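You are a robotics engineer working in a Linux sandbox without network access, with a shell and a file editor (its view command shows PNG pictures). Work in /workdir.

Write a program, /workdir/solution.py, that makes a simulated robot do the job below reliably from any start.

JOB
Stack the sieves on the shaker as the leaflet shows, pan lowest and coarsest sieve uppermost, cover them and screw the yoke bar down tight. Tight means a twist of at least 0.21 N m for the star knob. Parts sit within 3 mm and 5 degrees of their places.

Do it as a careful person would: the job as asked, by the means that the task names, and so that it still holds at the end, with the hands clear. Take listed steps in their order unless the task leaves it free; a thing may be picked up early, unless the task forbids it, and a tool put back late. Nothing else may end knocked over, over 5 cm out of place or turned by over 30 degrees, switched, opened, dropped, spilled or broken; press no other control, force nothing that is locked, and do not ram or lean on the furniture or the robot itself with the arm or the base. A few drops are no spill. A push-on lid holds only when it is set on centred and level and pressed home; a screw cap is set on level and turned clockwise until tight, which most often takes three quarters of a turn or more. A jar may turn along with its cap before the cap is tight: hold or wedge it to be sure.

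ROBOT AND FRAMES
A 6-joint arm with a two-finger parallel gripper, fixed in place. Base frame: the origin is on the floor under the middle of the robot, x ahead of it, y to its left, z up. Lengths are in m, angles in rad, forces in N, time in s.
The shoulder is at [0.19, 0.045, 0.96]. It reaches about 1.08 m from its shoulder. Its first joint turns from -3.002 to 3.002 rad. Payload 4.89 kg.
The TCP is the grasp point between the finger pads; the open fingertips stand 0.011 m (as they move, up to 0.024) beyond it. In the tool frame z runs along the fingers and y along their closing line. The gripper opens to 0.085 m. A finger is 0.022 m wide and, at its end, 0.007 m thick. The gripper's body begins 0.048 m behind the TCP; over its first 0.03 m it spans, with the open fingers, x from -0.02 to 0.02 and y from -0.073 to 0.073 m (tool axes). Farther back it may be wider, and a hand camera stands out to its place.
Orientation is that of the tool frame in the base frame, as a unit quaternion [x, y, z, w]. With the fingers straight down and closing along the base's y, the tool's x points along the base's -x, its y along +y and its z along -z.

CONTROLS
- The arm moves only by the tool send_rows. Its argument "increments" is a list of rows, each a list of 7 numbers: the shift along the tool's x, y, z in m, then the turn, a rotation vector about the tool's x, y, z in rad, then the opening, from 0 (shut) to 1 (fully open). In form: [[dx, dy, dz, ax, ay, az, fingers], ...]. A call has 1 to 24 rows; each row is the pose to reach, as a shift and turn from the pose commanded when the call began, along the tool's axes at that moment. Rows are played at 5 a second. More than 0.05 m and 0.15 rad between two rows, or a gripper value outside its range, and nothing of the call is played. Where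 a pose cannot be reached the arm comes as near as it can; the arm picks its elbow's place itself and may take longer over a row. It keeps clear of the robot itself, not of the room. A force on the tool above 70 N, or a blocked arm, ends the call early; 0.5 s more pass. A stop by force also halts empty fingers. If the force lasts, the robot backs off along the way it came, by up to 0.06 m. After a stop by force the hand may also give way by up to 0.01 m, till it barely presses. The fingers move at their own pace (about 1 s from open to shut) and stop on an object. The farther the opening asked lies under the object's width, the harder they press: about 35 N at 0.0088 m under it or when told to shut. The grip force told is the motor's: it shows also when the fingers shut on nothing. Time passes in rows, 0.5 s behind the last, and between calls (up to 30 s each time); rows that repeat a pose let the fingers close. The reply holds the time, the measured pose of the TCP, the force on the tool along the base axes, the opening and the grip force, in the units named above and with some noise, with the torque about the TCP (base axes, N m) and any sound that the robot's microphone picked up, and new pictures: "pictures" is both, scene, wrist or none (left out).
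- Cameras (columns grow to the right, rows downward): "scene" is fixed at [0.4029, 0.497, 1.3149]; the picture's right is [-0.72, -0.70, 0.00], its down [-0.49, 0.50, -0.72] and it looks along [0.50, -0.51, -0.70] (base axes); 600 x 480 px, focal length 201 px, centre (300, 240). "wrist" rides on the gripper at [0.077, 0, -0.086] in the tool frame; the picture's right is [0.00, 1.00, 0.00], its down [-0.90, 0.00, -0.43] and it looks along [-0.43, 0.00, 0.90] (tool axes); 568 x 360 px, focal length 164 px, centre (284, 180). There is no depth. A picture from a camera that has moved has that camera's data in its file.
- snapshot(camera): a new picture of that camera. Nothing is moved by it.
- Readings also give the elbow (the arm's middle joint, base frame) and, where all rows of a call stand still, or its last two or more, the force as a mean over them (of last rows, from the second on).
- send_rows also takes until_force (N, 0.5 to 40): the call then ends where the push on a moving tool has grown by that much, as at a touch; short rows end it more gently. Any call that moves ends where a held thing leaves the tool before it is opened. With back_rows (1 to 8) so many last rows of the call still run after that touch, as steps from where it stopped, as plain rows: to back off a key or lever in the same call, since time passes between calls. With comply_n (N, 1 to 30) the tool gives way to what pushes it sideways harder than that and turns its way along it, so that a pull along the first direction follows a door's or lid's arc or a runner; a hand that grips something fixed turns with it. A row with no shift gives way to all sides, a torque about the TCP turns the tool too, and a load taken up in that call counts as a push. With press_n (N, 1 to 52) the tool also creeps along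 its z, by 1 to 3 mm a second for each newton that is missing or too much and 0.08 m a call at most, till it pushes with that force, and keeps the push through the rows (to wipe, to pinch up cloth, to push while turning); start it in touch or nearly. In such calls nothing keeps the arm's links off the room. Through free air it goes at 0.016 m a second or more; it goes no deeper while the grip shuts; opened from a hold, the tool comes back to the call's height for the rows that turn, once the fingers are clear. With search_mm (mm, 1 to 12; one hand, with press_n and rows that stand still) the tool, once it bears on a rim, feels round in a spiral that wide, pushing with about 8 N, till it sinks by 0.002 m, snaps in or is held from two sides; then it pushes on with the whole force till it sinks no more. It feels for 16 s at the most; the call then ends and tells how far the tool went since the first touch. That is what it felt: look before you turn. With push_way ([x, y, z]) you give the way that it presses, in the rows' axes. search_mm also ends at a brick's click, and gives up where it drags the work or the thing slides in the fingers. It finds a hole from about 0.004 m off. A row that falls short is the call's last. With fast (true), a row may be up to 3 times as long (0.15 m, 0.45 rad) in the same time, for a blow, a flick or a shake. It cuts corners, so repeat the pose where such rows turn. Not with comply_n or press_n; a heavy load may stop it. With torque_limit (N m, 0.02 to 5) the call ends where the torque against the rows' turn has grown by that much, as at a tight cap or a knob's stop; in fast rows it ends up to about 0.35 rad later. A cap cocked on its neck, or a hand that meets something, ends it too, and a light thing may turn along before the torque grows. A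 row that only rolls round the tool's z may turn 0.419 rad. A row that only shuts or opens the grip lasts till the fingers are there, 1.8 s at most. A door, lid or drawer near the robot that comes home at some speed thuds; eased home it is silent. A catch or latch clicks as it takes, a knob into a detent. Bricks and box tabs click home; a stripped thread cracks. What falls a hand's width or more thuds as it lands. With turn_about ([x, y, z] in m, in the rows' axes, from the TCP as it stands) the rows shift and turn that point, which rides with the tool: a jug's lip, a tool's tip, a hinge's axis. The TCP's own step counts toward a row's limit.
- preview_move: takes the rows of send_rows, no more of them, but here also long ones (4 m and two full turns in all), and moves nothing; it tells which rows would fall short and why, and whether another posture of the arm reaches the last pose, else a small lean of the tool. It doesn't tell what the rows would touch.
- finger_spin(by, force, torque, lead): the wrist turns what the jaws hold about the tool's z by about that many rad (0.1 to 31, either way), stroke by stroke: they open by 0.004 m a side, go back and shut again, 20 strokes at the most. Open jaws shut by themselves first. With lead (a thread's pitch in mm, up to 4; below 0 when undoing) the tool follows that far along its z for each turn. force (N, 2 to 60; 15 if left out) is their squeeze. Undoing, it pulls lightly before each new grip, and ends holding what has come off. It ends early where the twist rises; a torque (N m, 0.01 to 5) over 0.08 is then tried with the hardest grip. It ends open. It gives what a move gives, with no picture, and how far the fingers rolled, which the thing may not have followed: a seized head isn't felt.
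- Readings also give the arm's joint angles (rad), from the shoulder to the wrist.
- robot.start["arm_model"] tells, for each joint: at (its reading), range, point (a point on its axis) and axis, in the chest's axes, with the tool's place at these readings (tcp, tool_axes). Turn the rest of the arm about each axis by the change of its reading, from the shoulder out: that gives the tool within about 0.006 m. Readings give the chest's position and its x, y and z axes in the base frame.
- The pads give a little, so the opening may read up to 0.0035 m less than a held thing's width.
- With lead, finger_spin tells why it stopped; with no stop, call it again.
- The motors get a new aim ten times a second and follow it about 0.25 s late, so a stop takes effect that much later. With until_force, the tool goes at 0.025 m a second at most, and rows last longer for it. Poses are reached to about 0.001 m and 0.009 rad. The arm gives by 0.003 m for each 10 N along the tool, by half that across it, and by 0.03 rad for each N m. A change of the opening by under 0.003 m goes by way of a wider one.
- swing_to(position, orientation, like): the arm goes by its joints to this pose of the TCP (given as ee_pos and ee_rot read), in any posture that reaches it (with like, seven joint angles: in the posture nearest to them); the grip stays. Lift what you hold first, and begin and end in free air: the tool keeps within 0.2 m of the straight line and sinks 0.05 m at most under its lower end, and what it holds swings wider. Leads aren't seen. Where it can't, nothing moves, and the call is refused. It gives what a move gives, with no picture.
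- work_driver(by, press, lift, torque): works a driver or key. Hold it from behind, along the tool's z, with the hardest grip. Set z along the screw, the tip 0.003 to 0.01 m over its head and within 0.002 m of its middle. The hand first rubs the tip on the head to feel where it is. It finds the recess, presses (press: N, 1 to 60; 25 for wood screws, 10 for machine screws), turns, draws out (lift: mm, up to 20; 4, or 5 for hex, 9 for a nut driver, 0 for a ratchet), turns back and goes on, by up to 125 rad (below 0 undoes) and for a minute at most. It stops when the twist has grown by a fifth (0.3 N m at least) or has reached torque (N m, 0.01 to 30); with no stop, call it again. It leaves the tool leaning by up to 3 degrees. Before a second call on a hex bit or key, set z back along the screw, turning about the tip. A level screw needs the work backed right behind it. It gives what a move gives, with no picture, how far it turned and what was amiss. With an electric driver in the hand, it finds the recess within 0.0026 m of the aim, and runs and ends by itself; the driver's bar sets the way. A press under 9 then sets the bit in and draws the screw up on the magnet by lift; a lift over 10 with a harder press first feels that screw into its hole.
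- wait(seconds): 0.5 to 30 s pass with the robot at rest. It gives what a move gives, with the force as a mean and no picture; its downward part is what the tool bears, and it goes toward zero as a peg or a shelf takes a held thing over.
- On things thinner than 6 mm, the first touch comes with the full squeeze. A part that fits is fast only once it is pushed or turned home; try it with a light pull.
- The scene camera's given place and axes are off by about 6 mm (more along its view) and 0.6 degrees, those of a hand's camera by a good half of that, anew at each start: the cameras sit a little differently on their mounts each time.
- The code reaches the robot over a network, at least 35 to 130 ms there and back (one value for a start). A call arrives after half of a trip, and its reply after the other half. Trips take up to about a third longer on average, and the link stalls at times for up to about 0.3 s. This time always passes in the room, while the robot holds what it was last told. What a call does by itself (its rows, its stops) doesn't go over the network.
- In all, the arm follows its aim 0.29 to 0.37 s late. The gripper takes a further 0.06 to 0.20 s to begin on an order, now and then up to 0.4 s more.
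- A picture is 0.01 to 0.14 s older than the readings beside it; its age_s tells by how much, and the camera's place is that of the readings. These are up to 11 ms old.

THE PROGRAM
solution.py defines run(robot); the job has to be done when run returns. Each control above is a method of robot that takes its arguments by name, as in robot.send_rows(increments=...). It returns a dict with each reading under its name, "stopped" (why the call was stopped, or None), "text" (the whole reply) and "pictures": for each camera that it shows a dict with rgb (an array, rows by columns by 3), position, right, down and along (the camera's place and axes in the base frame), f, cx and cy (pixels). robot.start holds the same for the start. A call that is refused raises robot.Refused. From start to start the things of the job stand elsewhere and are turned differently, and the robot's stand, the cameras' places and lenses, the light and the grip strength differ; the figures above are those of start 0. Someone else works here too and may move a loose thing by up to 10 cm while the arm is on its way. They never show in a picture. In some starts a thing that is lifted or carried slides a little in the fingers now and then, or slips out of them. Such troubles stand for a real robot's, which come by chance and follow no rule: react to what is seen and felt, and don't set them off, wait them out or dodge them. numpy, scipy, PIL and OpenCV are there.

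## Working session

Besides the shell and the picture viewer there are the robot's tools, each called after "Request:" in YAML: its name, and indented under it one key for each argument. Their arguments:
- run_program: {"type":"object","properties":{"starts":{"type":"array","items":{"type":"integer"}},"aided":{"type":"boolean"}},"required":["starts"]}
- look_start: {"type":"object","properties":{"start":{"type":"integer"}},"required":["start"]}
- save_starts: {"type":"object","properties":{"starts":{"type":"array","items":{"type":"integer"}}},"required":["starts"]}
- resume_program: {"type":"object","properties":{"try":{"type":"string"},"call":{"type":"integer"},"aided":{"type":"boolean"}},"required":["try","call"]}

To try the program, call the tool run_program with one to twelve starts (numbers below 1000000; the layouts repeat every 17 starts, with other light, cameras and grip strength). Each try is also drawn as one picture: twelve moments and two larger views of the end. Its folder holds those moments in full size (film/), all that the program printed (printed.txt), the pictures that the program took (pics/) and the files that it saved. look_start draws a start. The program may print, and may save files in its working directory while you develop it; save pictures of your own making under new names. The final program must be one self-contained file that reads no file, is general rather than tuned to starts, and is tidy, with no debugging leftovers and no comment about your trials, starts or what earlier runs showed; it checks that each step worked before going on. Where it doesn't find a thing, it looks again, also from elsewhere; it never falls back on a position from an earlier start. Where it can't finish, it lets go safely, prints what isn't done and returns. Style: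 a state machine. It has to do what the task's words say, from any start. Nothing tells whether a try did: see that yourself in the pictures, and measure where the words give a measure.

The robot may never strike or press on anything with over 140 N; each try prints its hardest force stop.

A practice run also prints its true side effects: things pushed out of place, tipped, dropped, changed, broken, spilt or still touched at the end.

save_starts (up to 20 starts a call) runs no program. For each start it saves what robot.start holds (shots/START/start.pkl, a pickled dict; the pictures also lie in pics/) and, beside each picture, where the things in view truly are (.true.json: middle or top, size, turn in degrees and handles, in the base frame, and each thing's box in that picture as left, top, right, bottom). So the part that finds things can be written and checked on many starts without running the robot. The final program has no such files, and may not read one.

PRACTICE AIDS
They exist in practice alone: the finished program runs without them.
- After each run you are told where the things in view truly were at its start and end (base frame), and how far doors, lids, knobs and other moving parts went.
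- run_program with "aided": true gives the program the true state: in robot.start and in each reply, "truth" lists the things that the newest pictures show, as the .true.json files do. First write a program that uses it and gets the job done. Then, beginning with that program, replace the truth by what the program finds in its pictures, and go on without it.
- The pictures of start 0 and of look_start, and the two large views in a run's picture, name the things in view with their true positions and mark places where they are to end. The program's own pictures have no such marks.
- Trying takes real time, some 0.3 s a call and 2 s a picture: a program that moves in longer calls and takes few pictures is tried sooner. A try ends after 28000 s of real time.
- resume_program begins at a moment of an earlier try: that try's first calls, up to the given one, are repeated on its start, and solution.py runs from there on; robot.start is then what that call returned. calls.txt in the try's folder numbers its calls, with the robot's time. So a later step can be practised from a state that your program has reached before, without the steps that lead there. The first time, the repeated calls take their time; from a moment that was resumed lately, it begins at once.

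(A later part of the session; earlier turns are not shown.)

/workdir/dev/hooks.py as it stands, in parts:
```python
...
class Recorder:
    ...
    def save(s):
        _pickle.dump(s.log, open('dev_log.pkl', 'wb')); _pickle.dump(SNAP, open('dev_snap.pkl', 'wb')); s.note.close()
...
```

```bash
cd /workdir && sed -n 1,520p solution.py
```

```text
"""Stack the sieves on the shaker, cover them and screw the yoke bar down."""
import itertools
from dataclasses import dataclass, field, replace
from enum import Enum, auto

import cv2
import numpy as np
from scipy.ndimage import gaussian_filter1d
from scipy.optimize import least_squares, linear_sum_assignment
from scipy.spatial.transform import Rotation

UP = np.array([0.0, 0.0, 1.0])

# The workplace, in metres.
BENCH_Z = 0.74
HOUSING = (0.200, 0.150)
HOUSING_Z = BENCH_Z + 0.045
PLATE = (0.160, 0.100)
PLATE_Z = BENCH_Z + 0.054
RING_RADIUS = 0.0396
RING_Z = PLATE_Z + 0.003
ROD_OFFSET = 0.062
ROD_TOP = BENCH_Z + 0.238
LEAFLET_WIDTH, LEAFLET_DEPTH, LEAFLET_HEIGHT = 0.42, 0.195, 0.265
LEAFLET_LEAN = np.radians(30)
TRAVEL_Z = BENCH_Z + 0.31

# The hand.
FULL_OPENING = 0.085
PINCH_DEPTH = 0.014
HOVER = 0.055
CARRY_HEIGHT = 0.06
TURNING_HEIGHT = 0.03
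SEAT_HOVER = 0.024
MOST_PIVOT = np.radians(8)
LEAST_PITCH, MOST_PITCH = np.radians([-30, 60])
GOOD_HOLD = 1.4

# The star knobs: the thread's pitch in mm, the twist in N m that they are given (tight is 0.21), and the height
# of the TCP over their foot while they are turned.
THREAD_PITCH = 1.25
TWIST = 0.32
SPIN_HEIGHT = 0.0285


def unit(angle):
    return np.array([np.cos(angle), np.sin(angle), 0.0])


def wrap(angle):
    return (angle + np.pi) % (2 * np.pi) - np.pi


def rotation(vector):
    return Rotation.from_rotvec(vector).as_matrix()


def rotation_vector(matrix):
    return Rotation.from_matrix(matrix).as_rotvec()


def at_height(point, z):
    return np.array([point[0], point[1], z])


def beyond(*gaps):
    """Signed distance from a solid, given the distances beyond its mutually square faces."""
    return np.linalg.norm(np.maximum(gaps, 0), axis=0) + np.minimum(np.max(gaps, axis=0), 0)


def hand_down(yaw, lean=(0.0, 0.0, 0.0)):
    """Tool axes with the fingers down, the camera side towards yaw, leant by a rotation vector."""
    c, s = np.cos(yaw), np.sin(yaw)
    return rotation(lean) @ np.array([[c, s, 0.0], [s, -c, 0.0], [0.0, 0.0, -1.0]])


def lean_of(axis):
    """The rotation vector that takes the vertical to the given upward axis."""
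    normal = np.cross(UP, axis)
    size = np.linalg.norm(normal)
    return normal * (np.arctan2(size, axis[2]) / size if size > 1e-9 else 1.0)


def yaw_and_lean(axes):
    """The inverse of hand_down."""
    lean = lean_of(-axes[:, 2])
    side = rotation(-lean) @ axes[:, 0]
    return np.arctan2(side[1], side[0]), lean


class Kinematics:
    """Where the links lie for a tool pose, with the elbow up and the wrist pointing outwards."""

    FOLDED_REACH, ROOM_BEHIND = 0.14, 0.121

    def __init__(self, start):
        model = start["arm_model"]
        chest = np.array(start["chest axes"])
        points = np.array(model["point"]) @ chest + start["chest position"]
        axes = np.array(model["axis"]) @ chest
        tcp = np.array(model["tcp"]) @ chest + start["chest position"]
        side = axes[1]

        def span(a, b):
            return np.linalg.norm(np.cross(b - a, side))

        wrist = points[5] + axes[5] * ((tcp - points[5]) @ axes[5])
        self.base = at_height(points[0], points[1][2])
        self.upper_arm = span(points[1], points[3])
        self.forearm = span(points[3], points[4])
        self.wrist_link = span(points[4], wrist)
        self.wrist_offset = (wrist - self.base) @ side
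        self.forearm_offset = (points[4] - self.base) @ side
        self.tool_length = np.linalg.norm(tcp - wrist)
        self.roll_limit = model["range"][6][1]

    def radius(self, places):
        """How far places lie from the axis of the first joint."""
        return np.linalg.norm((places - self.base)[..., :2], axis=-1)

    def heading(self, wrist):
        offset, radius = wrist - self.base, np.maximum(self.radius(wrist), self.wrist_offset + 1e-6)
        return np.arctan2(offset[..., 1], offset[..., 0]) - np.arcsin(self.wrist_offset / radius)

    def middle_yaw(self, place, axes):
        """The yaw at which the last joint is in the middle of its range."""
        return self.heading(place - self.tool_length * axes[:, 2]) + np.pi

    def solve(self, places, axes):
        """Link points from the wrist to the elbow, reach to spare and roll of the last joint."""
        along = axes[:, :, 2]
        wrist = places - self.tool_length * along
        heading = self.heading(wrist)
        ahead = np.stack([np.cos(heading), np.sin(heading), 0 * heading], axis=1)
        side = np.cross(UP, ahead)
        outward = np.cross(along, side)
        outward /= np.linalg.norm(outward, axis=1, keepdims=True)
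        knuckle = wrist - self.wrist_link * outward
        end = knuckle - (self.wrist_offset - self.forearm_offset) * side
        radial, rise = np.sum((end - self.base) * ahead, axis=1), end[:, 2] - self.base[2]
        reach = np.hypot(radial, rise)
        cosine = (self.upper_arm ** 2 + reach ** 2 - self.forearm ** 2) / (2 * self.upper_arm * reach)
        pitch = np.arctan2(rise, radial) + np.arccos(np.clip(cosine, -1, 1))
        elbow = self.base + self.forearm_offset * side + self.upper_arm * (
            ahead * np.cos(pitch)[:, None] + UP * np.sin(pitch)[:, None])
        roll = np.arctan2(np.sum(outward * axes[:, :, 1], axis=1), -np.sum(outward * axes[:, :, 0], axis=1))
        spare = np.minimum.reduce([self.upper_arm + self.forearm - reach, reach - self.FOLDED_REACH,
                                   self.upper_arm * np.cos(pitch) + self.ROOM_BEHIND])
        return (wrist, knuckle, end, elbow), spare, roll

    def reachable(self, places, axes, reach_margin=0.008, roll_margin=0.12):
        _, spare, roll = self.solve(places, axes)
        return (spare > reach_margin) & (np.abs(roll) < self.roll_limit - roll_margin)

    def within_reach(self, place, axes):
        """The place, moved towards the robot or away from it as far as is needed to reach it."""
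        shares = np.array(sorted(np.arange(-60, 61) / 100, key=abs))
        places = place + np.outer(shares, at_height(place - self.base, 0.0))
        return places[np.argmax(self.solve(places, np.tile(axes, (len(places), 1, 1)))[1] > 0.02)]

    def between(self, start, goal, step=0.04, turn=0.13):
        """Poses along the straight way from start to goal; the wrist keeps inside its range."""
        ends = []
        for place, axes in (start, goal):
            yaw, lean = yaw_and_lean(axes)
            middle = self.middle_yaw(place, axes)
            ends.append((middle + wrap(yaw - middle), lean))
        (yaw0, lean0), (yaw1, lean1) = ends
        shift = goal[0] - start[0]
        rows = max(np.linalg.norm(shift) / step, np.hypot(yaw1 - yaw0, np.linalg.norm(lean1 - lean0)) / turn)
        speeds = np.ones(max(1, int(np.ceil(rows))))
        if rows > 1.5:
            speeds = np.r_[0.4, speeds, 0.5, 0.2]
        share = np.cumsum(speeds) / speeds.sum()
        leans = rotation(lean0 + np.outer(share, lean1 - lean0))
        yaws = rotation(np.outer(yaw0 + share * (yaw1 - yaw0), UP))
        return start[0] + np.outer(share, shift), leans @ yaws @ hand_down(0.0)


class Arm:
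    """Sends rows, and keeps track of the measured pose and of the commanded one (the aim)."""

    MAX_ROWS = 22

    def __init__(self, robot):
        self.robot = robot
        self.kinematics = Kinematics(robot.start)
        self.fingers = min(1.0, robot.start["opening"] / FULL_OPENING)
        self.absorb(robot.start)
        self.aim_at_measured()

    def absorb(self, reading):
        self.reading = reading
        self.place = np.array(reading["ee_pos"])
        self.axes = Rotation.from_quat(reading["ee_rot"]).as_matrix()
        self.opening = reading["opening"]
        self.stopped = reading["stopped"]

    def aim_at_measured(self):
        self.aim, self.aim_axes, self.arrivals = self.place.copy(), self.axes.copy(), 1

    def refine_aim(self):
        """The arm stops a little beside its aim, each time otherwise: the aim is the mean of where it stops."""
        self.arrivals = min(self.arrivals + 1, 5)
        self.aim = self.aim + (self.place - self.aim) / self.arrivals
        self.aim_axes = rotation(rotation_vector(self.axes @ self.aim_axes.T) / self.arrivals) @ self.aim_axes

    @property
    def pose(self):
        return self.aim, self.aim_axes

    def follow(self, places, axes, rest=1, **options):
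        """Play the poses; False if the arm was stopped or fell short."""
        for first in range(0, len(places), self.MAX_ROWS):
            chunk = slice(first, first + self.MAX_ROWS)
            shifts = (places[chunk] - self.aim) @ self.aim_axes
            turns = rotation_vector(self.aim_axes.T @ axes[chunk])
            rows = [[*map(float, shift), *map(float, turn), self.fingers] for shift, turn in zip(shifts, turns)]
            if first + self.MAX_ROWS >= len(places):
                rows += [rows[-1]] * rest
            self.absorb(self.robot.send_rows(increments=rows, **options))
            self.aim, self.aim_axes = places[chunk][-1].copy(), axes[chunk][-1].copy()
            astray = (np.linalg.norm(self.place - self.aim) > 0.02 or "out of reach" in self.reading["text"]
                      or np.linalg.norm(rotation_vector(self.axes @ self.aim_axes.T)) > 0.08)
            if self.stopped or astray:
                self.aim_at_measured()
                return False
        self.refine_aim()
        return True

    def move(self, place, axes=None, step=0.04, rest=1):
        goal = (np.asarray(place, float), self.aim_axes if axes is None else axes)
        return self.follow(*self.kinematics.between(self.pose, goal, step), rest=rest)

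    def shift(self, offset, **options):
        return self.move(self.aim + offset, **options)

    def feel(self, offset, force=4.0, step=0.002):
        """Shift at an even, slow pace until the push on the tool has grown by force; True at a touch."""
        rows = int(np.ceil(np.linalg.norm(offset) / step))
        places = self.aim + np.outer(np.arange(1, rows + 1) / rows, offset)
        return not self.follow(places, np.tile(self.aim_axes, (rows, 1, 1)), until_force=force)

    def press(self, force, rows=12):
        """Push along the fingers for a while, giving way to the sides; returns how far the tool sank."""
        height = self.place[2]
        self.absorb(self.robot.send_rows(increments=[[0.0] * 6 + [self.fingers]] * rows, press_n=force, comply_n=1.0))
        self.aim_at_measured()
        return height - self.place[2]

    def set_opening(self, width):
        self.fingers = float(np.clip(width / FULL_OPENING, 0.0, 1.0))
        return self.shift(np.zeros(3), rest=2)

    def rest(self, seconds=0.5):
        self.absorb(self.robot.wait(seconds=seconds))

    def spin(self, **options):
        self.absorb(self.robot.finger_spin(**options))
        self.fingers = min(1.0, self.opening / FULL_OPENING)
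        self.aim_at_measured()

    def picture(self):
        return self.robot.snapshot(camera="wrist")["pictures"]["wrist"]


def brassiness(rgb):
    red, green, blue = np.moveaxis(rgb, -1, 0)
    return (np.minimum(red, 1.25 * green) - blue) / (red + green + blue + 0.15)


def tealness(rgb):
    red, green, blue = np.moveaxis(rgb, -1, 0)
    return (np.minimum(green, 1.1 * blue) - red - np.maximum(blue - 1.3 * green, 0)) / (red + green + blue + 0.3)


def brightness(rgb):
    return rgb.mean(axis=-1)


def fingertip_depth(opening):
    """How far the fingertips stand beyond the TCP."""
    return 0.024 - 0.013 * (opening / FULL_OPENING) ** 2


class Camera:
    """What is learnt about the wrist camera: how it sits on its mount, and the bench's grey."""

    def __init__(self):
        self.mount = np.zeros(6)
        self.grey = None


class View:
    """A wrist picture with colours relative to the bench's grey, and the tool pose it was taken at."""

    def __init__(self, picture, camera, tool_place, tool_axes, opening):
        self.camera = camera
        self.raw = picture["rgb"]
        if camera.grey is None:
            camera.grey = np.median(self.raw[40:190, 150:-150].reshape(-1, 3), axis=0)
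        self.given_place = np.array(picture["position"], float)
        self.given_axes = Rotation.from_matrix(
            np.stack([picture["right"], picture["down"], picture["along"]], axis=1)).as_matrix()
        self.focal = picture["f"]
        self.centre = np.array([picture["cx"], picture["cy"]]) - 0.5
        self.tool_place, self.tool_axes, self.opening = tool_place, tool_axes, opening
        self.refresh()

    def refresh(self):
        self.rgb = (self.raw / self.camera.grey).astype(np.float32)
        self.soft = np.sqrt(self.rgb + 0.05)
        self.place, self.axes = self.pose(self.camera.mount)
        self.free = self.free_of_hand()

    def pose(self, mount):
        return self.given_place + self.given_axes @ mount[:3], self.given_axes @ rotation(mount[3:])

    def project(self, points, mount=None):
        place, axes = (self.place, self.axes) if mount is None else self.pose(mount)
        local = (points - place) @ axes
        return self.centre + self.focal * local[..., :2] / np.maximum(local[..., 2:], 1e-3)

    def rays(self, pixels, mount=None):
        axes = self.axes if mount is None else self.pose(mount)[1]
        flat = (pixels - self.centre) / self.focal
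        return np.concatenate([flat, np.ones_like(flat[..., :1])], axis=-1) @ axes.T

    def blank_out(self, mask, corners):
        """Clear the pixels of a mask that a convex solid covers."""
        depth = (corners - self.place) @ self.axes[:, 2] - 0.005
        crossings = [corners[i] + (corners[j] - corners[i]) * depth[i] / (depth[i] - depth[j])
                     for i in np.flatnonzero(depth > 0) for j in np.flatnonzero(depth <= 0)]
        if np.any(depth > 0):
            pixels = self.project(np.vstack([corners[depth > 0], *crossings]))
            cv2.fillConvexPoly(mask, cv2.convexHull(pixels.round().astype(np.int32)), 0)

    def free_of_hand(self):
        """1 where the picture is not covered by the gripper."""
        half, tip = self.opening / 2, fingertip_depth(self.opening)
        pad = [(0.011, half, tip), (0.011, half + 0.009, tip), (0.011, half, tip - 0.04),
               (0.011, half + 0.014, tip - 0.035)]
        links = [(0.018, half + 0.002, tip - 0.04), (0.014, half + 0.031, tip - 0.042),
                 (0.015, half * 0.4 + 0.056, -0.075), (0.018, 0.006, -0.075)]
        body = [(0.02, 0.0, -0.066), (0.02, 0.03, -0.066), (0.036, 0.03, -0.09), (0.036, 0.0, -0.09)]
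        free = np.ones(self.raw.shape[:2], np.uint8)
        for corners in (pad, links, body):
            for side in (1, -1):
                solid = np.array([(x * face, y * side, z) for x, y, z in corners for face in (1, -1)])
                self.blank_out(free, self.tool_place + solid @ self.tool_axes.T)
        return cv2.erode(free, np.ones((5, 5), np.uint8), borderType=cv2.BORDER_CONSTANT, borderValue=0)

    def free_of(self, solids):
        """1 where the picture is covered neither by the gripper nor by any of the convex solids."""
        mask = self.free.copy()
        for corners in solids:
            self.blank_out(mask, corners)
        return mask

    def sample(self, image, pixels):
        """Interpolated values of an image at a 2-D grid of pixel places."""
        return cv2.remap(image, pixels.astype(np.float32), None, cv2.INTER_LINEAR)

    def sees(self, pixels, mask=None):
        mask = self.free if mask is None else mask
        columns, rows = np.moveaxis(np.round(pixels).astype(int), -1, 0)
        return mask[np.clip(rows, 0, mask.shape[0] - 1), np.clip(columns, 0, mask.shape[1] - 1)] > 0


class Grid:
    """A level raster over the bench, onto which pictures are rectified."""

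    def __init__(self, middle, half_size, cell):
        self.cell = cell
        count = int(half_size / cell)
        steps = np.arange(-count, count + 1) * cell
        self.xs, self.ys = middle[0] + steps, middle[1] + steps

    def points(self, z):
        return np.stack(np.broadcast_arrays(self.xs[None, :], self.ys[:, None], z), axis=-1)

    def point(self, index, z):
        return np.array([self.xs[index[1]], self.ys[index[0]], z])

    def kernel_axes(self, half_size, yaw=0.0):
        """Coordinates along and across yaw of the cells of a filter kernel."""
        count = int(np.ceil(half_size / self.cell))
        steps = np.arange(-count, count + 1) * self.cell
        x, y = steps[None, :], steps[:, None]
        return x * np.cos(yaw) + y * np.sin(yaw), y * np.cos(yaw) - x * np.sin(yaw)


def mean_under(image, region):
    return cv2.filter2D(image.astype(np.float32), -1, (region / region.sum()).astype(np.float32),
                        borderType=cv2.BORDER_CONSTANT)


def peak(score):
    return np.unravel_index(np.argmax(score), score.shape)


def circle(radius, z, count=72):
    """Points on a level circle, and the outward normals."""
    angles = np.linspace(0, 2 * np.pi, count, endpoint=False)
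    normals = np.stack([np.cos(angles), np.sin(angles), 0 * angles], axis=1)
    return normals * radius + UP * z, normals


def rectangle(size, z, counts, inset=0.85):
    """Points on the sides of a level rectangle, and the outward normals."""
    points, normals = [], []
    for axis, count in enumerate(counts):
        for side in (1, -1):
            normal = np.eye(3)[1 - axis] * side
            along = np.outer(np.linspace(-inset, inset, count), np.eye(3)[axis]) * size[axis] / 2
            points.append(along + normal * size[1 - axis] / 2 + UP * z)
            normals.append(np.tile(normal, (count, 1)))
    return np.vstack(points), np.vstack(normals)


def trace(view, points, tangents, outward, image, kind, span):
    """Search across a projected contour for an edge or a dark line.

    Returns the pixels found, the outward normals in the picture and how marked each find is.
    """
    pixels = view.project(points)
    along = view.project(points + 1e-4 * tangents) - pixels
    normals = np.stack([along[:, 1], -along[:, 0]], axis=1)
    normals /= np.linalg.norm(normals, axis=1, keepdims=True) + 1e-12
    normals *= np.sign(np.sum(normals * (view.project(points + 1e-4 * outward) - pixels), axis=1))[:, None]
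    offsets = np.arange(-span - 2, span + 2.01, 0.25)
    line = pixels[:, None] + normals[:, None] * offsets[None, :, None]
    profile = view.sample(image, line)
    if kind == "dark line":
        response = gaussian_filter1d(profile, 3.5, axis=1, order=2) * 16
    else:
        response = gaussian_filter1d(profile, 2.0, axis=1, order=1) * 4
        if kind == "any edge":
            response = np.linalg.norm(np.atleast_3d(response), axis=2)
        elif kind == "falling edge":
            response = -response
    response, offsets = response[:, 7:-7], offsets[7:-7]
    best = 1 + np.argmax(response[:, 1:-1] * (1 - 0.3 * (offsets[1:-1] / span) ** 2), axis=1)
    before, top, after = (response[np.arange(len(best)), best + k] for k in (-1, 0, 1))
    found = offsets[best] + 0.125 * np.clip((before - after) / np.minimum(before - 2 * top + after, -1e-9), -2, 2)
    ends = line[:, [8, len(line[0]) // 2, -9]]
    return pixels + normals * found[:, None], normals, np.maximum(top, 0) * view.sees(ends).all(axis=1)


@dataclass
class Shaker:
    centre: np.ndarray
    yaw: float

    @property
    def axes(self):
        """Columns: along the rods, towards the back, up."""
        return rotation(UP * self.yaw)

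    @property
    def front(self):
        return self.yaw - np.pi / 2

    def point(self, across, back, z):
        return at_height(self.centre + self.axes @ [across, back, 0.0], z)

    def rod(self, side, z=ROD_TOP):
        return self.point(side * ROD_OFFSET, 0.0, z)

    def covers(self, points):
        """Whether places lie over the housing."""
        return np.all(np.abs((points - self.centre) @ self.axes)[..., :2] < np.divide(HOUSING, 2), axis=-1)

    def corners(self):
        return np.array([self.point(a * HOUSING[0] / 2, b * HOUSING[1] / 2, z)
                         for a in (1, -1) for b in (1, -1) for z in (BENCH_Z, HOUSING_Z)])


def spot_shaker(view, base):
    """Match the teal frame that shows round the shaker's plate; None if it is not in view."""
    grid = Grid(base + [0.55, 0.0, 0.0], 0.8, 0.004)
    pixels = view.project(grid.points(HOUSING_Z))
    teal = np.clip(view.sample(tealness(view.rgb), pixels), 0.0, 0.1) * view.sees(pixels)
    best_score, best = 0.04, None
    for yaw in np.radians(np.arange(0, 180, 3)):
        along, across = map(np.abs, grid.kernel_axes(0.15, yaw))

        def inside(size, margin=0.0):
            return (along < size[0] / 2 + margin) & (across < size[1] / 2 + margin)

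        frame = inside(HOUSING) & ~inside(PLATE)
        score = mean_under(teal, frame) - mean_under(teal, inside(HOUSING, 0.02) & ~frame)
        index = peak(score)
        if score[index] > best_score:
            centre = grid.point(index, 0.0)
            facing = unit(yaw + np.pi / 2) @ (centre - base) > 0
            best_score, best = score[index], Shaker(centre, yaw if facing else yaw + np.pi)
    return best


def bench_grey(views, shaker):
    """The colour that the bench has in the pictures."""
    points = np.array([[shaker.point(side * across, back, BENCH_Z) for across in np.linspace(0.14, 0.4, 20)
                        for side in (1, -1)] for back in np.linspace(-0.12, 0.08, 12)])
    return np.median(np.vstack([view.sample(view.raw, view.project(points))[view.sees(view.project(points))]
                                for view in views]), axis=0)


@dataclass
class Matches:
    """Picture features that two views have in common."""
    first: View
    second: View
    first_pixels: np.ndarray
    second_pixels: np.ndarray

    def misfit(self, mount):
        """Distance in pixels from the epipolar constraint."""
        (place_a, axes_a), (place_b, axes_b) = self.first.pose(mount), self.second.pose(mount)
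        a, b = self.first.rays(self.first_pixels, mount), self.second.rays(self.second_pixels, mount)
```

```bash
cd /workdir && cp solution.py keep/solution_034.py && cp -r src keep/src_034 && grep -n -i "truth\|open(\|pickle\|debug\|start [0-9]" solution.py | head
```

```text
(no output)
```

Request:
run_program:
  starts: [200,201,202,203,204,205,206,207,208,209,210,211]

```text
start 200: the program ran to its end; ended at 883 s after 229 calls; force stops 0; side effects: none; picture: runs/034_start200/film.png
truly, at the start (base frame, m): catch pan middle [0.76, -0.105, 0.757], turned 115.0 degrees; dust sieve middle [0.399, 0.374, 0.757], turned -161.0 degrees; sand sieve middle [0.624, -0.038, 0.757], turned 98.0 degrees; grit sieve middle [0.472, 0.535, 0.757], turned -35.0 degrees; gravel sieve middle [0.484, 0.007, 0.757], turned 165.0 degrees; sieve cover middle [0.266, 0.315, 0.755], turned 112.0 degrees; yoke bar middle [0.824, 0.043, 0.748], turned -32.0 degrees; star knob middle [0.27, 0.519, 0.749], turned 141.0 degrees; star knob middle [0.311, 0.468, 0.749], turned 125.0 degrees
truly, at the end (base frame, m): catch pan middle [0.529, 0.176, 0.81], turned -105.0 degrees; dust sieve middle [0.53, 0.176, 0.835], turned -82.0 degrees; sand sieve middle [0.53, 0.175, 0.86], turned -131.0 degrees; grit sieve middle [0.53, 0.175, 0.885], turned -136.0 degrees; gravel sieve middle [0.529, 0.175, 0.91], turned 100.0 degrees; sieve cover middle [0.529, 0.176, 0.934], turned 53.0 degrees; yoke bar middle [0.529, 0.176, 0.958], turned -45.0 degrees; star knob middle [0.485, 0.219, 0.975], turned 88.0 degrees; star knob middle [0.573, 0.132, 0.975], turned -7.0 degrees; leaflet middle [0.779, 0.408, 0.873], turned -54.0 degrees

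start 201: the program ran to its end; ended at 898 s after 262 calls; force stops 0; side effects: none; picture: runs/034_start201/film.png
truly, at the start (base frame, m): catch pan middle [0.773, -0.239, 0.757], turned -147.0 degrees; dust sieve middle [0.29, 0.252, 0.757], turned 3.0 degrees; sand sieve middle [0.821, 0.024, 0.757], turned 140.0 degrees; grit sieve middle [0.492, -0.005, 0.757], turned -149.0 degrees; gravel sieve middle [0.976, -0.24, 0.757], turned -99.0 degrees; sieve cover middle [0.618, -0.128, 0.755], turned 17.0 degrees; yoke bar middle [0.893, -0.112, 0.748], turned -144.0 degrees; star knob middle [0.534, 0.213, 0.749], turned 96.0 degrees; star knob middle [0.401, 0.297, 0.749], turned 123.0 degrees
truly, at the end (base frame, m): catch pan middle [0.635, 0.069, 0.81], turned 4.0 degrees; dust sieve middle [0.635, 0.069, 0.835], turned 93.0 degrees; sand sieve middle [0.635, 0.069, 0.86], turned -18.0 degrees; grit sieve middle [0.635, 0.069, 0.885], turned 131.0 degrees; gravel sieve middle [0.635, 0.069, 0.91], turned 115.0 degrees; sieve cover middle [0.635, 0.069, 0.934], turned 57.0 degrees; yoke bar middle [0.634, 0.069, 0.958], turned 135.0 degrees; star knob middle [0.679, 0.026, 0.975], turned 75.0 degrees; star knob middle [0.591, 0.113, 0.975], turned 77.0 degrees; leaflet middle [0.824, 0.33, 0.873], turned -50.0 degrees
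yoke bar: it slipped out of the fingers
yoke bar: it slipped out of the fingers

start 202: the program ran to its end; ended at 1073 s after 325 calls; force stops 0; side effects: none; picture: runs/034_start202/film.png
truly, at the start (base frame, m): catch pan middle [0.808, 0.075, 0.757], turned 65.0 degrees; dust sieve middle [0.412, 0.307, 0.757], turned -147.0 degrees; sand sieve middle [0.493, 0.042, 0.757], turned 82.0 degrees; grit sieve middle [0.486, 0.544, 0.757], turned -173.0 degrees; gravel sieve middle [0.665, -0.078, 0.757], turned -138.0 degrees; sieve cover middle [0.346, 0.143, 0.755], turned -12.0 degrees; yoke bar middle [0.864, -0.032, 0.748], turned -117.0 degrees; star knob middle [0.4, 0.424, 0.749], turned 174.0 degrees; star knob middle [0.652, 0.333, 0.749], turned -77.0 degrees
truly, at the end (base frame, m): catch pan middle [0.6, 0.176, 0.81], turned -141.0 degrees; dust sieve middle [0.6, 0.175, 0.835], turned -56.0 degrees; sand sieve middle [0.6, 0.175, 0.86], turned -169.0 degrees; grit sieve middle [0.6, 0.175, 0.885], turned 86.0 degrees; gravel sieve middle [0.6, 0.175, 0.91], turned -157.0 degrees; sieve cover middle [0.599, 0.175, 0.934], turned -32.0 degrees; yoke bar middle [0.601, 0.175, 0.958], turned 135.0 degrees; star knob middle [0.556, 0.219, 0.975], turned 123.0 degrees; star knob middle [0.643, 0.132, 0.975], turned -131.0 degrees; leaflet middle [0.863, 0.368, 0.873], turned -36.0 degrees
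yoke bar: it slipped out of the fingers
star knob: the hand leans too much to fit it
star knob: it slipped out of the fingers
star knob: it is not seen standing there
star knob: it is not upright yet

start 203: the program ran to its end; ended at 881 s after 239 calls; force stops 0; side effects: none; picture: runs/034_start203/film.png
truly, at the start (base frame, m): catch pan middle [0.393, -0.583, 0.757], turned 178.0 degrees; dust sieve middle [0.535, -0.072, 0.757], turned -90.0 degrees; sand sieve middle [0.661, -0.493, 0.757], turned 29.0 degrees; grit sieve middle [0.425, 0.12, 0.757], turned -114.0 degrees; gravel sieve middle [0.367, -0.417, 0.757], turned -22.0 degrees; sieve cover middle [0.389, -0.234, 0.755], turned 131.0 degrees; yoke bar middle [0.506, -0.595, 0.748], turned -70.0 degrees; star knob middle [0.686, 0.014, 0.749], turned -122.0 degrees; star knob middle [0.692, -0.275, 0.749], turned 81.0 degrees
truly, at the end (base frame, m): catch pan middle [0.547, -0.3, 0.81], turned -68.0 degrees; dust sieve middle [0.547, -0.3, 0.835], turned 9.0 degrees; sand sieve middle [0.547, -0.3, 0.86], turned 163.0 degrees; grit sieve middle [0.548, -0.3, 0.885], turned 140.0 degrees; gravel sieve middle [0.548, -0.3, 0.91], turned -57.0 degrees; sieve cover middle [0.547, -0.3, 0.934], turned 116.0 degrees; yoke bar middle [0.548, -0.301, 0.958], turned -90.0 degrees; star knob middle [0.548, -0.238, 0.975], turned -173.0 degrees; star knob middle [0.548, -0.362, 0.975], turned 133.0 degrees; leaflet middle [0.867, -0.399, 0.873], turned -89.0 degrees
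star knob: the hand leans too much to fit it

start 204: the program ran to its end; ended at 897 s after 250 calls; force stops 0; side effects: none; picture: runs/034_start204/film.png
truly, at the start (base frame, m): catch pan middle [1.007, -0.261, 0.757], turned -133.0 degrees; dust sieve middle [0.507, 0.257, 0.757], turned -138.0 degrees; sand sieve middle [0.621, -0.176, 0.757], turned -120.0 degrees; grit sieve middle [0.572, 0.362, 0.757], turned -165.0 degrees; gravel sieve middle [0.869, -0.379, 0.757], turned -61.0 degrees; sieve cover middle [0.539, -0.06, 0.755], turned -42.0 degrees; yoke bar middle [0.796, -0.15, 0.748], turned 73.0 degrees; star knob middle [0.471, 0.165, 0.749], turned -11.0 degrees; star knob middle [0.357, 0.161, 0.749], turned 127.0 degrees
truly, at the end (base frame, m): catch pan middle [0.67, 0.033, 0.81], turned 7.0 degrees; dust sieve middle [0.671, 0.034, 0.835], turned -38.0 degrees; sand sieve middle [0.67, 0.034, 0.86], turned 9.0 degrees; grit sieve middle [0.67, 0.034, 0.885], turned 104.0 degrees; gravel sieve middle [0.669, 0.033, 0.91], turned -101.0 degrees; sieve cover middle [0.669, 0.033, 0.934], turned -52.0 degrees; yoke bar middle [0.67, 0.035, 0.958], turned 135.0 degrees; star knob middle [0.714, -0.01, 0.975], turned -55.0 degrees; star knob middle [0.626, 0.078, 0.975], turned 86.0 degrees; leaflet middle [0.887, 0.129, 0.873], turned -45.0 degrees
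pan: the hand leans too much to fit it

start 205: the program ran to its end; ended at 855 s after 237 calls; force stops 0; side effects: none; picture: runs/034_start205/film.png
truly, at the start (base frame, m): catch pan middle [0.85, -0.13, 0.757], turned -96.0 degrees; dust sieve middle [0.473, 0.332, 0.757], turned -41.0 degrees; sand sieve middle [0.945, 0.036, 0.757], turned 54.0 degrees; grit sieve middle [0.304, 0.262, 0.757], turned -104.0 degrees; gravel sieve middle [0.581, 0.021, 0.757], turned -52.0 degrees; sieve cover middle [0.426, 0.204, 0.755], turned -121.0 degrees; yoke bar middle [0.744, 0.044, 0.748], turned 40.0 degrees; star knob middle [0.345, 0.357, 0.749], turned 25.0 degrees; star knob middle [0.38, 0.525, 0.749], turned -45.0 degrees
truly, at the end (base frame, m): catch pan middle [0.636, 0.211, 0.81], turned 46.0 degrees; dust sieve middle [0.636, 0.211, 0.835], turned 51.0 degrees; sand sieve middle [0.636, 0.212, 0.86], turned 157.0 degrees; grit sieve middle [0.636, 0.211, 0.885], turned 167.0 degrees; gravel sieve middle [0.635, 0.211, 0.91], turned -99.0 degrees; sieve cover middle [0.635, 0.211, 0.934], turned -150.0 degrees; yoke bar middle [0.635, 0.212, 0.958], turned -45.0 degrees; star knob middle [0.679, 0.167, 0.975], turned -29.0 degrees; star knob middle [0.591, 0.255, 0.975], turned -122.0 degrees; leaflet middle [0.736, 0.39, 0.873], turned -32.0 degrees

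start 206: the program ran to its end; ended at 830 s after 226 calls; force stops 0; side effects: none; picture: runs/034_start206/film.png
truly, at the start (base frame, m): catch pan middle [0.743, -0.264, 0.757], turned -56.0 degrees; dust sieve middle [0.622, 0.295, 0.757], turned 105.0 degrees; sand sieve middle [0.865, -0.049, 0.757], turned 39.0 degrees; grit sieve middle [0.398, 0.374, 0.757], turned -59.0 degrees; gravel sieve middle [0.682, -0.139, 0.757], turned -133.0 degrees; sieve cover middle [0.535, -0.063, 0.755], turned 25.0 degrees; yoke bar middle [0.952, -0.156, 0.748], turned -124.0 degrees; star knob middle [0.526, 0.201, 0.749], turned 24.0 degrees; star knob middle [0.484, 0.292, 0.749], turned -5.0 degrees
truly, at the end (base frame, m): catch pan middle [0.635, 0.069, 0.81], turned 96.0 degrees; dust sieve middle [0.636, 0.069, 0.835], turned -119.0 degrees; sand sieve middle [0.635, 0.069, 0.86], turned 175.0 degrees; grit sieve middle [0.635, 0.069, 0.885], turned -161.0 degrees; gravel sieve middle [0.635, 0.069, 0.91], turned -147.0 degrees; sieve cover middle [0.635, 0.068, 0.934], turned 25.0 degrees; yoke bar middle [0.635, 0.069, 0.958], turned 135.0 degrees; star knob middle [0.679, 0.026, 0.975], turned 18.0 degrees; star knob middle [0.591, 0.113, 0.975], turned -45.0 degrees; leaflet middle [0.857, 0.311, 0.873], turned -47.0 degrees

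start 207: the program ran to its end; ended at 906 s after 259 calls; force stops 0; side effects: none; picture: runs/034_start207/film.png
truly, at the start (base frame, m): catch pan middle [0.887, -0.302, 0.757], turned 2.0 degrees; dust sieve middle [0.354, 0.224, 0.757], turned 50.0 degrees; sand sieve middle [0.772, -0.111, 0.757], turned 170.0 degrees; grit sieve middle [0.416, 0.346, 0.757], turned 110.0 degrees; gravel sieve middle [0.606, -0.042, 0.757], turned 67.0 degrees; sieve cover middle [0.471, 0.073, 0.755], turned 62.0 degrees; yoke bar middle [0.817, 0.151, 0.748], turned -51.0 degrees; star knob middle [0.591, 0.321, 0.749], turned -80.0 degrees; star knob middle [0.514, 0.381, 0.749], turned -108.0 degrees
truly, at the end (base frame, m): catch pan middle [0.67, 0.104, 0.81], turned 132.0 degrees; dust sieve middle [0.67, 0.104, 0.835], turned 154.0 degrees; sand sieve middle [0.67, 0.104, 0.86], turned -44.0 degrees; grit sieve middle [0.67, 0.104, 0.885], turned 19.0 degrees; gravel sieve middle [0.67, 0.104, 0.91], turned -6.0 degrees; sieve cover middle [0.67, 0.103, 0.934], turned 52.0 degrees; yoke bar middle [0.669, 0.105, 0.958], turned -45.0 degrees; star knob middle [0.714, 0.061, 0.975], turned -130.0 degrees; star knob middle [0.626, 0.149, 0.975], turned -158.0 degrees; leaflet middle [0.893, 0.322, 0.873], turned -43.0 degrees
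yoke bar: the hand leans too much to fit it
star knob: the hand leans too much to fit it

start 208: the program ran to its end; ended at 871 s after 249 calls; force stops 0; side effects: none; picture: runs/034_start208/film.png
truly, at the start (base frame, m): catch pan middle [1.031, -0.079, 0.757], turned -95.0 degrees; dust sieve middle [0.528, 0.287, 0.757], turned 158.0 degrees; sand sieve middle [0.547, -0.018, 0.757], turned 96.0 degrees; grit sieve middle [0.309, 0.259, 0.757], turned -156.0 degrees; gravel sieve middle [0.689, -0.085, 0.757], turned 112.0 degrees; sieve cover middle [0.421, 0.124, 0.755], turned 6.0 degrees; yoke bar middle [0.854, -0.082, 0.748], turned 47.0 degrees; star knob middle [0.422, 0.46, 0.749], turned 80.0 degrees; star knob middle [0.397, 0.398, 0.749], turned -26.0 degrees
truly, at the end (base frame, m): catch pan middle [0.635, 0.14, 0.81], turned 43.0 degrees; dust sieve middle [0.635, 0.14, 0.835], turned -93.0 degrees; sand sieve middle [0.635, 0.14, 0.86], turned -141.0 degrees; grit sieve middle [0.635, 0.14, 0.885], turned 115.0 degrees; gravel sieve middle [0.636, 0.14, 0.91], turned 97.0 degrees; sieve cover middle [0.635, 0.14, 0.934], turned -14.0 degrees; yoke bar middle [0.634, 0.14, 0.958], turned -45.0 degrees; star knob middle [0.591, 0.184, 0.975], turned 24.0 degrees; star knob middle [0.679, 0.096, 0.975], turned -105.0 degrees; leaflet middle [0.877, 0.257, 0.873], turned -54.0 degrees
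pan: the hand leans too much to fit it
sand sieve: it slipped out of the fingers

start 209: the program ran to its end; ended at 856 s after 239 calls; force stops 0; side effects: none; picture: runs/034_start209/film.png
truly, at the start (base frame, m): catch pan middle [0.566, -0.085, 0.757], turned 139.0 degrees; dust sieve middle [0.219, 0.315, 0.757], turned -146.0 degrees; sand sieve middle [0.718, 0.103, 0.757], turned 54.0 degrees; grit sieve middle [0.353, 0.114, 0.757], turned 5.0 degrees; gravel sieve middle [0.456, -0.003, 0.757], turned 52.0 degrees; sieve cover middle [0.338, 0.442, 0.755], turned -32.0 degrees; yoke bar middle [0.796, -0.093, 0.748], turned -72.0 degrees; star knob middle [0.526, 0.346, 0.749], turned 76.0 degrees; star knob middle [0.472, 0.457, 0.749], turned -124.0 degrees; leaflet middle [0.804, 0.377, 0.873], turned -33.0 degrees
truly, at the end (base frame, m): catch pan middle [0.528, 0.175, 0.81], turned -82.0 degrees; dust sieve middle [0.528, 0.175, 0.835], turned -73.0 degrees; sand sieve middle [0.529, 0.174, 0.86], turned -116.0 degrees; grit sieve middle [0.529, 0.175, 0.885], turned -65.0 degrees; gravel sieve middle [0.528, 0.175, 0.91], turned 9.0 degrees; sieve cover middle [0.529, 0.175, 0.934], turned -93.0 degrees; yoke bar middle [0.529, 0.175, 0.958], turned -45.0 degrees; star knob middle [0.573, 0.132, 0.975], turned 103.0 degrees; star knob middle [0.485, 0.219, 0.975], turned -173.0 degrees; leaflet middle [0.804, 0.377, 0.873], turned -33.0 degrees
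star knob: the hand leans too much to fit it

start 210: the program ran to its end; ended at 876 s after 233 calls; force stops 0; side effects: none; picture: runs/034_start210/film.png
truly, at the start (base frame, m): catch pan middle [0.802, -0.16, 0.757], turned 93.0 degrees; dust sieve middle [0.381, 0.296, 0.757], turned -27.0 degrees; sand sieve middle [0.738, -0.027, 0.757], turned 59.0 degrees; grit sieve middle [0.219, 0.341, 0.757], turned -24.0 degrees; gravel sieve middle [0.509, -0.04, 0.757], turned 75.0 degrees; sieve cover middle [0.321, 0.519, 0.755], turned -47.0 degrees; yoke bar middle [0.866, 0.032, 0.748], turned -37.0 degrees; star knob middle [0.266, 0.186, 0.749], turned 10.0 degrees; star knob middle [0.358, 0.085, 0.749], turned -69.0 degrees
truly, at the end (base frame, m): catch pan middle [0.564, 0.14, 0.81], turned -125.0 degrees; dust sieve middle [0.564, 0.14, 0.835], turned 68.0 degrees; sand sieve middle [0.564, 0.14, 0.86], turned -159.0 degrees; grit sieve middle [0.565, 0.14, 0.885], turned -133.0 degrees; gravel sieve middle [0.565, 0.139, 0.91], turned 30.0 degrees; sieve cover middle [0.566, 0.139, 0.934], turned -117.0 degrees; yoke bar middle [0.564, 0.14, 0.958], turned -45.0 degrees; star knob middle [0.52, 0.184, 0.975], turned -108.0 degrees; star knob middle [0.608, 0.096, 0.975], turned -91.0 degrees; leaflet middle [0.82, 0.363, 0.873], turned -53.0 degrees

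start 211: the program ran to its end; ended at 881 s after 250 calls; force stops 0; side effects: none; picture: runs/034_start211/film.png
truly, at the start (base frame, m): catch pan middle [0.848, -0.201, 0.757], turned 41.0 degrees; dust sieve middle [0.507, 0.343, 0.757], turned -42.0 degrees; sand sieve middle [0.863, -0.018, 0.757], turned 47.0 degrees; grit sieve middle [0.33, 0.271, 0.757], turned -53.0 degrees; gravel sieve middle [0.744, -0.095, 0.757], turned 100.0 degrees; sieve cover middle [0.469, 0.212, 0.755], turned -54.0 degrees; yoke bar middle [1.0, -0.093, 0.748], turned -142.0 degrees; star knob middle [0.562, 0.148, 0.749], turned 29.0 degrees; star knob middle [0.411, 0.424, 0.749], turned -90.0 degrees
truly, at the end (base frame, m): catch pan middle [0.706, 0.14, 0.81], turned 177.0 degrees; dust sieve middle [0.706, 0.14, 0.835], turned 53.0 degrees; sand sieve middle [0.706, 0.14, 0.86], turned -137.0 degrees; grit sieve middle [0.705, 0.14, 0.885], turned -138.0 degrees; gravel sieve middle [0.705, 0.14, 0.91], turned 79.0 degrees; sieve cover middle [0.706, 0.14, 0.934], turned -81.0 degrees; yoke bar middle [0.705, 0.14, 0.958], turned 135.0 degrees; star knob middle [0.75, 0.096, 0.975], turned -8.0 degrees; star knob middle [0.662, 0.184, 0.975], turned -151.0 degrees; leaflet middle [0.834, 0.445, 0.873], turned -45.0 degrees
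pan: it slipped out of the fingers
yoke bar: the hand leans too much to fit it
```

```bash
cd /workdir && ls runs/034_start202 && grep -n "finger_spin" runs/034_start202/calls.txt | cut -c1-260; for s in 200 201 202 203 204 205 206 207 208 209 210 211; do echo "$s: $(tr '\n' ';' < runs/034_start$s/printed.txt)"; done; grep -n "def tighten" -A48 solution.py
```

```text
calls.txt
film
film.png
pics
printed.txt
solution.py
284:284 659.4 s finger_spin
286:286 729.1 s finger_spin
287:287 796.4 s finger_spin
288:288 820.8 s finger_spin
313:313 885.8 s finger_spin
315:315 953.5 s finger_spin
316:316 1020.8 s finger_spin
317:317 1045.1 s finger_spin
323:323 1069.8 s finger_spin
200: 
201: yoke bar: it slipped out of the fingers;yoke bar: it slipped out of the fingers;
202: yoke bar: it slipped out of the fingers;star knob: the hand leans too much to fit it;star knob: it slipped out of the fingers;star knob: it is not seen standing there;star knob: it is not upright yet;
203: star knob: the hand leans too much to fit it;
204: pan: the hand leans too much to fit it;
205: 
206: 
207: yoke bar: the hand leans too much to fit it;star knob: the hand leans too much to fit it;
208: pan: the hand leans too much to fit it;sand sieve: it slipped out of the fingers;
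209: star knob: the hand leans too much to fit it;
210: 
211: pan: it slipped out of the fingers;yoke bar: the hand leans too much to fit it;
1926:    def tighten(self):
1927-        """Try the first knob again, which the second may have eased."""
1928-        arm = self.arm
1929-        self.part = self.site.fitted[-2]
1930-        grasp = self.site.grasp_pose(self.part, GOOD_HOLD)
1931-        if grasp is None or not self.travel(raised(grasp, HOVER)):
1932-            raise Stuck("the first star knob cannot be reached")
1933-        tight = not arm.feel(at_height(grasp[0], self.part.place[2] + SPIN_HEIGHT) - arm.aim, 6.0, 0.004)
1934-        tight = tight and self.run_down()
1935-        self.let_go()
1936-        if not tight:
1937-            raise Stuck("the first star knob does not get tight")
1938-        return State.FINISH
1939-
1940-    def give_up(self):
1941-        """Tell what is not done, and put down what is held."""
1942-        print("Not done:", ", ".join(f"fit the {step.name}" for step in self.steps) or "the last try of the knobs")
1943-        if self.grip is not None:
1944-            if self.still_held() and not self.put_on_bench() and self.still_held():
1945-                self.arm.feel(at_height(self.arm.aim, BENCH_Z) - self.arm.aim, 4.0, 0.004)
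1946-            self.let_go()
1947-        return State.FINISH
1948-
1949-    def finish(self):
1950-        """Take the hand clear."""
1951-        self.part = self.grip = None
1952-        self.rise()
1953-        return None
1954-
1955-
1956-def run(robot):
1957-    Job(robot).run()
```

View /workdir/runs/034_start202/film.png

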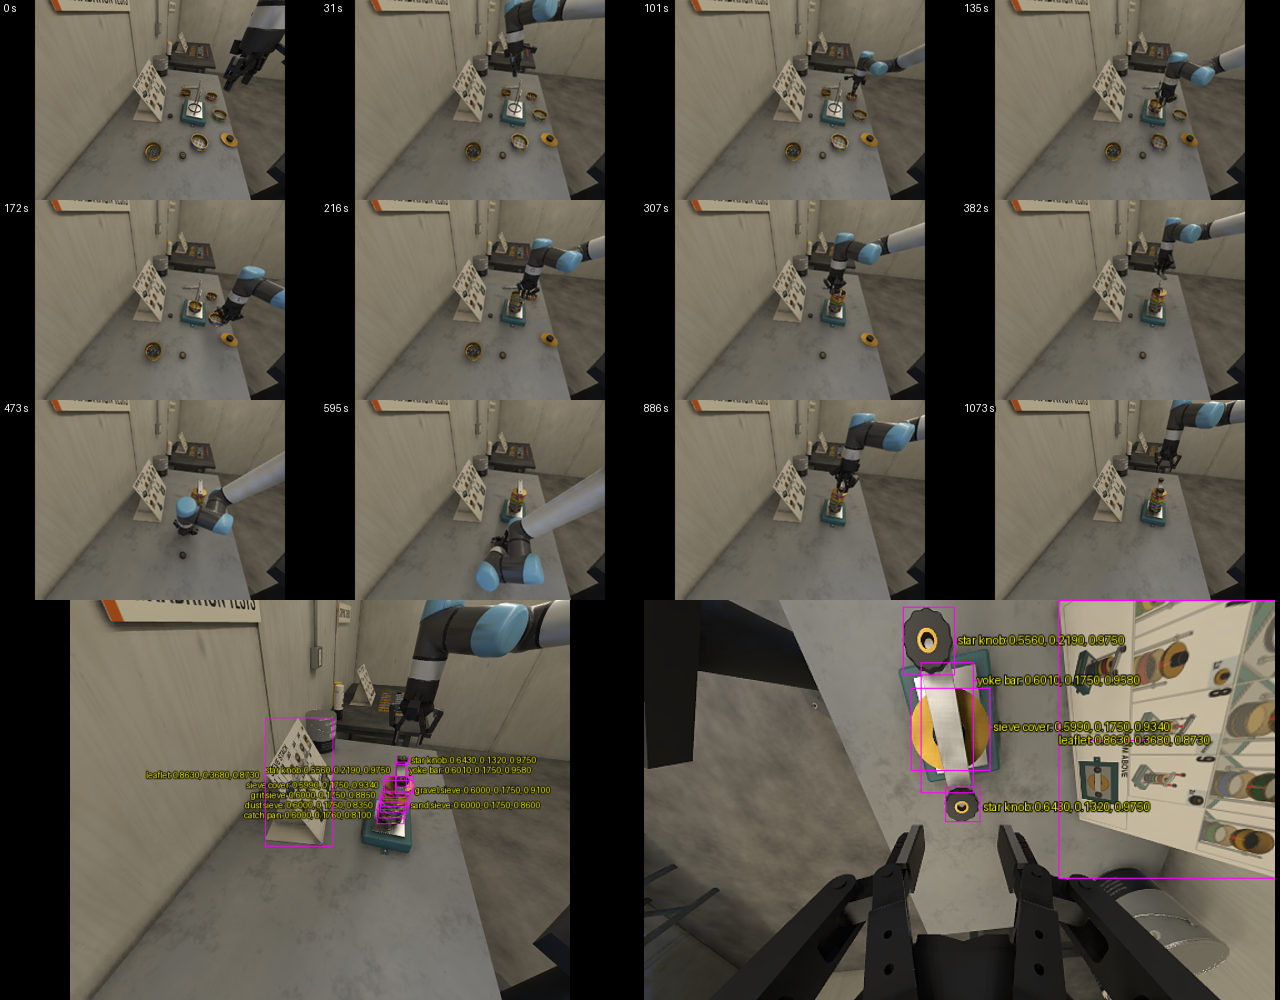

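```bash
cd /workdir && grep -n "def run_down" -A26 solution.py; grep -n "def run(self)" -A28 solution.py; cmp solution.py runs/034_start211/solution.py && echo "same file as tried"; grep -l "Not done" runs/034_*/printed.txt; python3 - <<'E'
from PIL import Image
ims=[Image.open(f'runs/034_start{s}/film.png').crop((644,600,1275,1000)).resize((473,300)) for s in range(200,212)]
W=Image.new('RGB',(473*3,300*4))
for i,m in enumerate(ims): W.paste(m,(473*(i%3),300*(i//3)))
W.save('/tmp/ends_034.png')
E
for s in 200 201 202 203 204 205 206 207 208 209 210 211; do echo -n "$s:$(grep -c finger_spin runs/034_start$s/calls.txt) "; done
```

```text
1707:    def run_down(self):
1708-        """Turn the knob between the fingers until it is tight; False if it never gets tight."""
1709-        for _ in range(4):
1710-            self.arm.spin(by=20.0, force=15.0, torque=TWIST, lead=THREAD_PITCH)
1711-            if self.arm.stopped:
1712-                return "twist" in self.arm.stopped
1713-        return False
1714-
1715-    # The states.
1716-
1717-    def survey(self):
1718-        """Find the shaker, calibrate the camera on the scene, and find the leaflet and the parts."""
1719-        base = self.arm.kinematics.base
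1720-        for side, turn in ((0.0, 0.0), (0.3, 0.15), (-0.3, -0.15), (0.0, 0.25)):
1721-            overview = self.look_from_above(at_height(base + [0.46, side, 0.0], BENCH_Z + 0.46), np.pi + side)
1722-            shaker = spot_shaker(overview, base)
1723-            if shaker is None:
1724-                continue
1725-            views = [overview, *self.look_along_bench(shaker, turn=turn), *self.look_round_shaker(shaker, turn)]
1726-            self.camera.grey = bench_grey(views, shaker)
1727-            for view in views:
1728-                view.refresh()
1729-            matches = match_features(views)
1730-            shaker, quality = calibrate(views, matches, shaker)
1731-            leaflet = find_leaflet(matches, shaker) if matches else None
1732-            if quality > 0.35 and leaflet:
1733-                self.site = Site(self.arm.kinematics, shaker, trim_leaflet(views, leaflet))
same file as tried
200:9 201:9 202:9 203:9 204:9 205:9 206:9 207:9 208:9 209:9 210:8 211:9 
```

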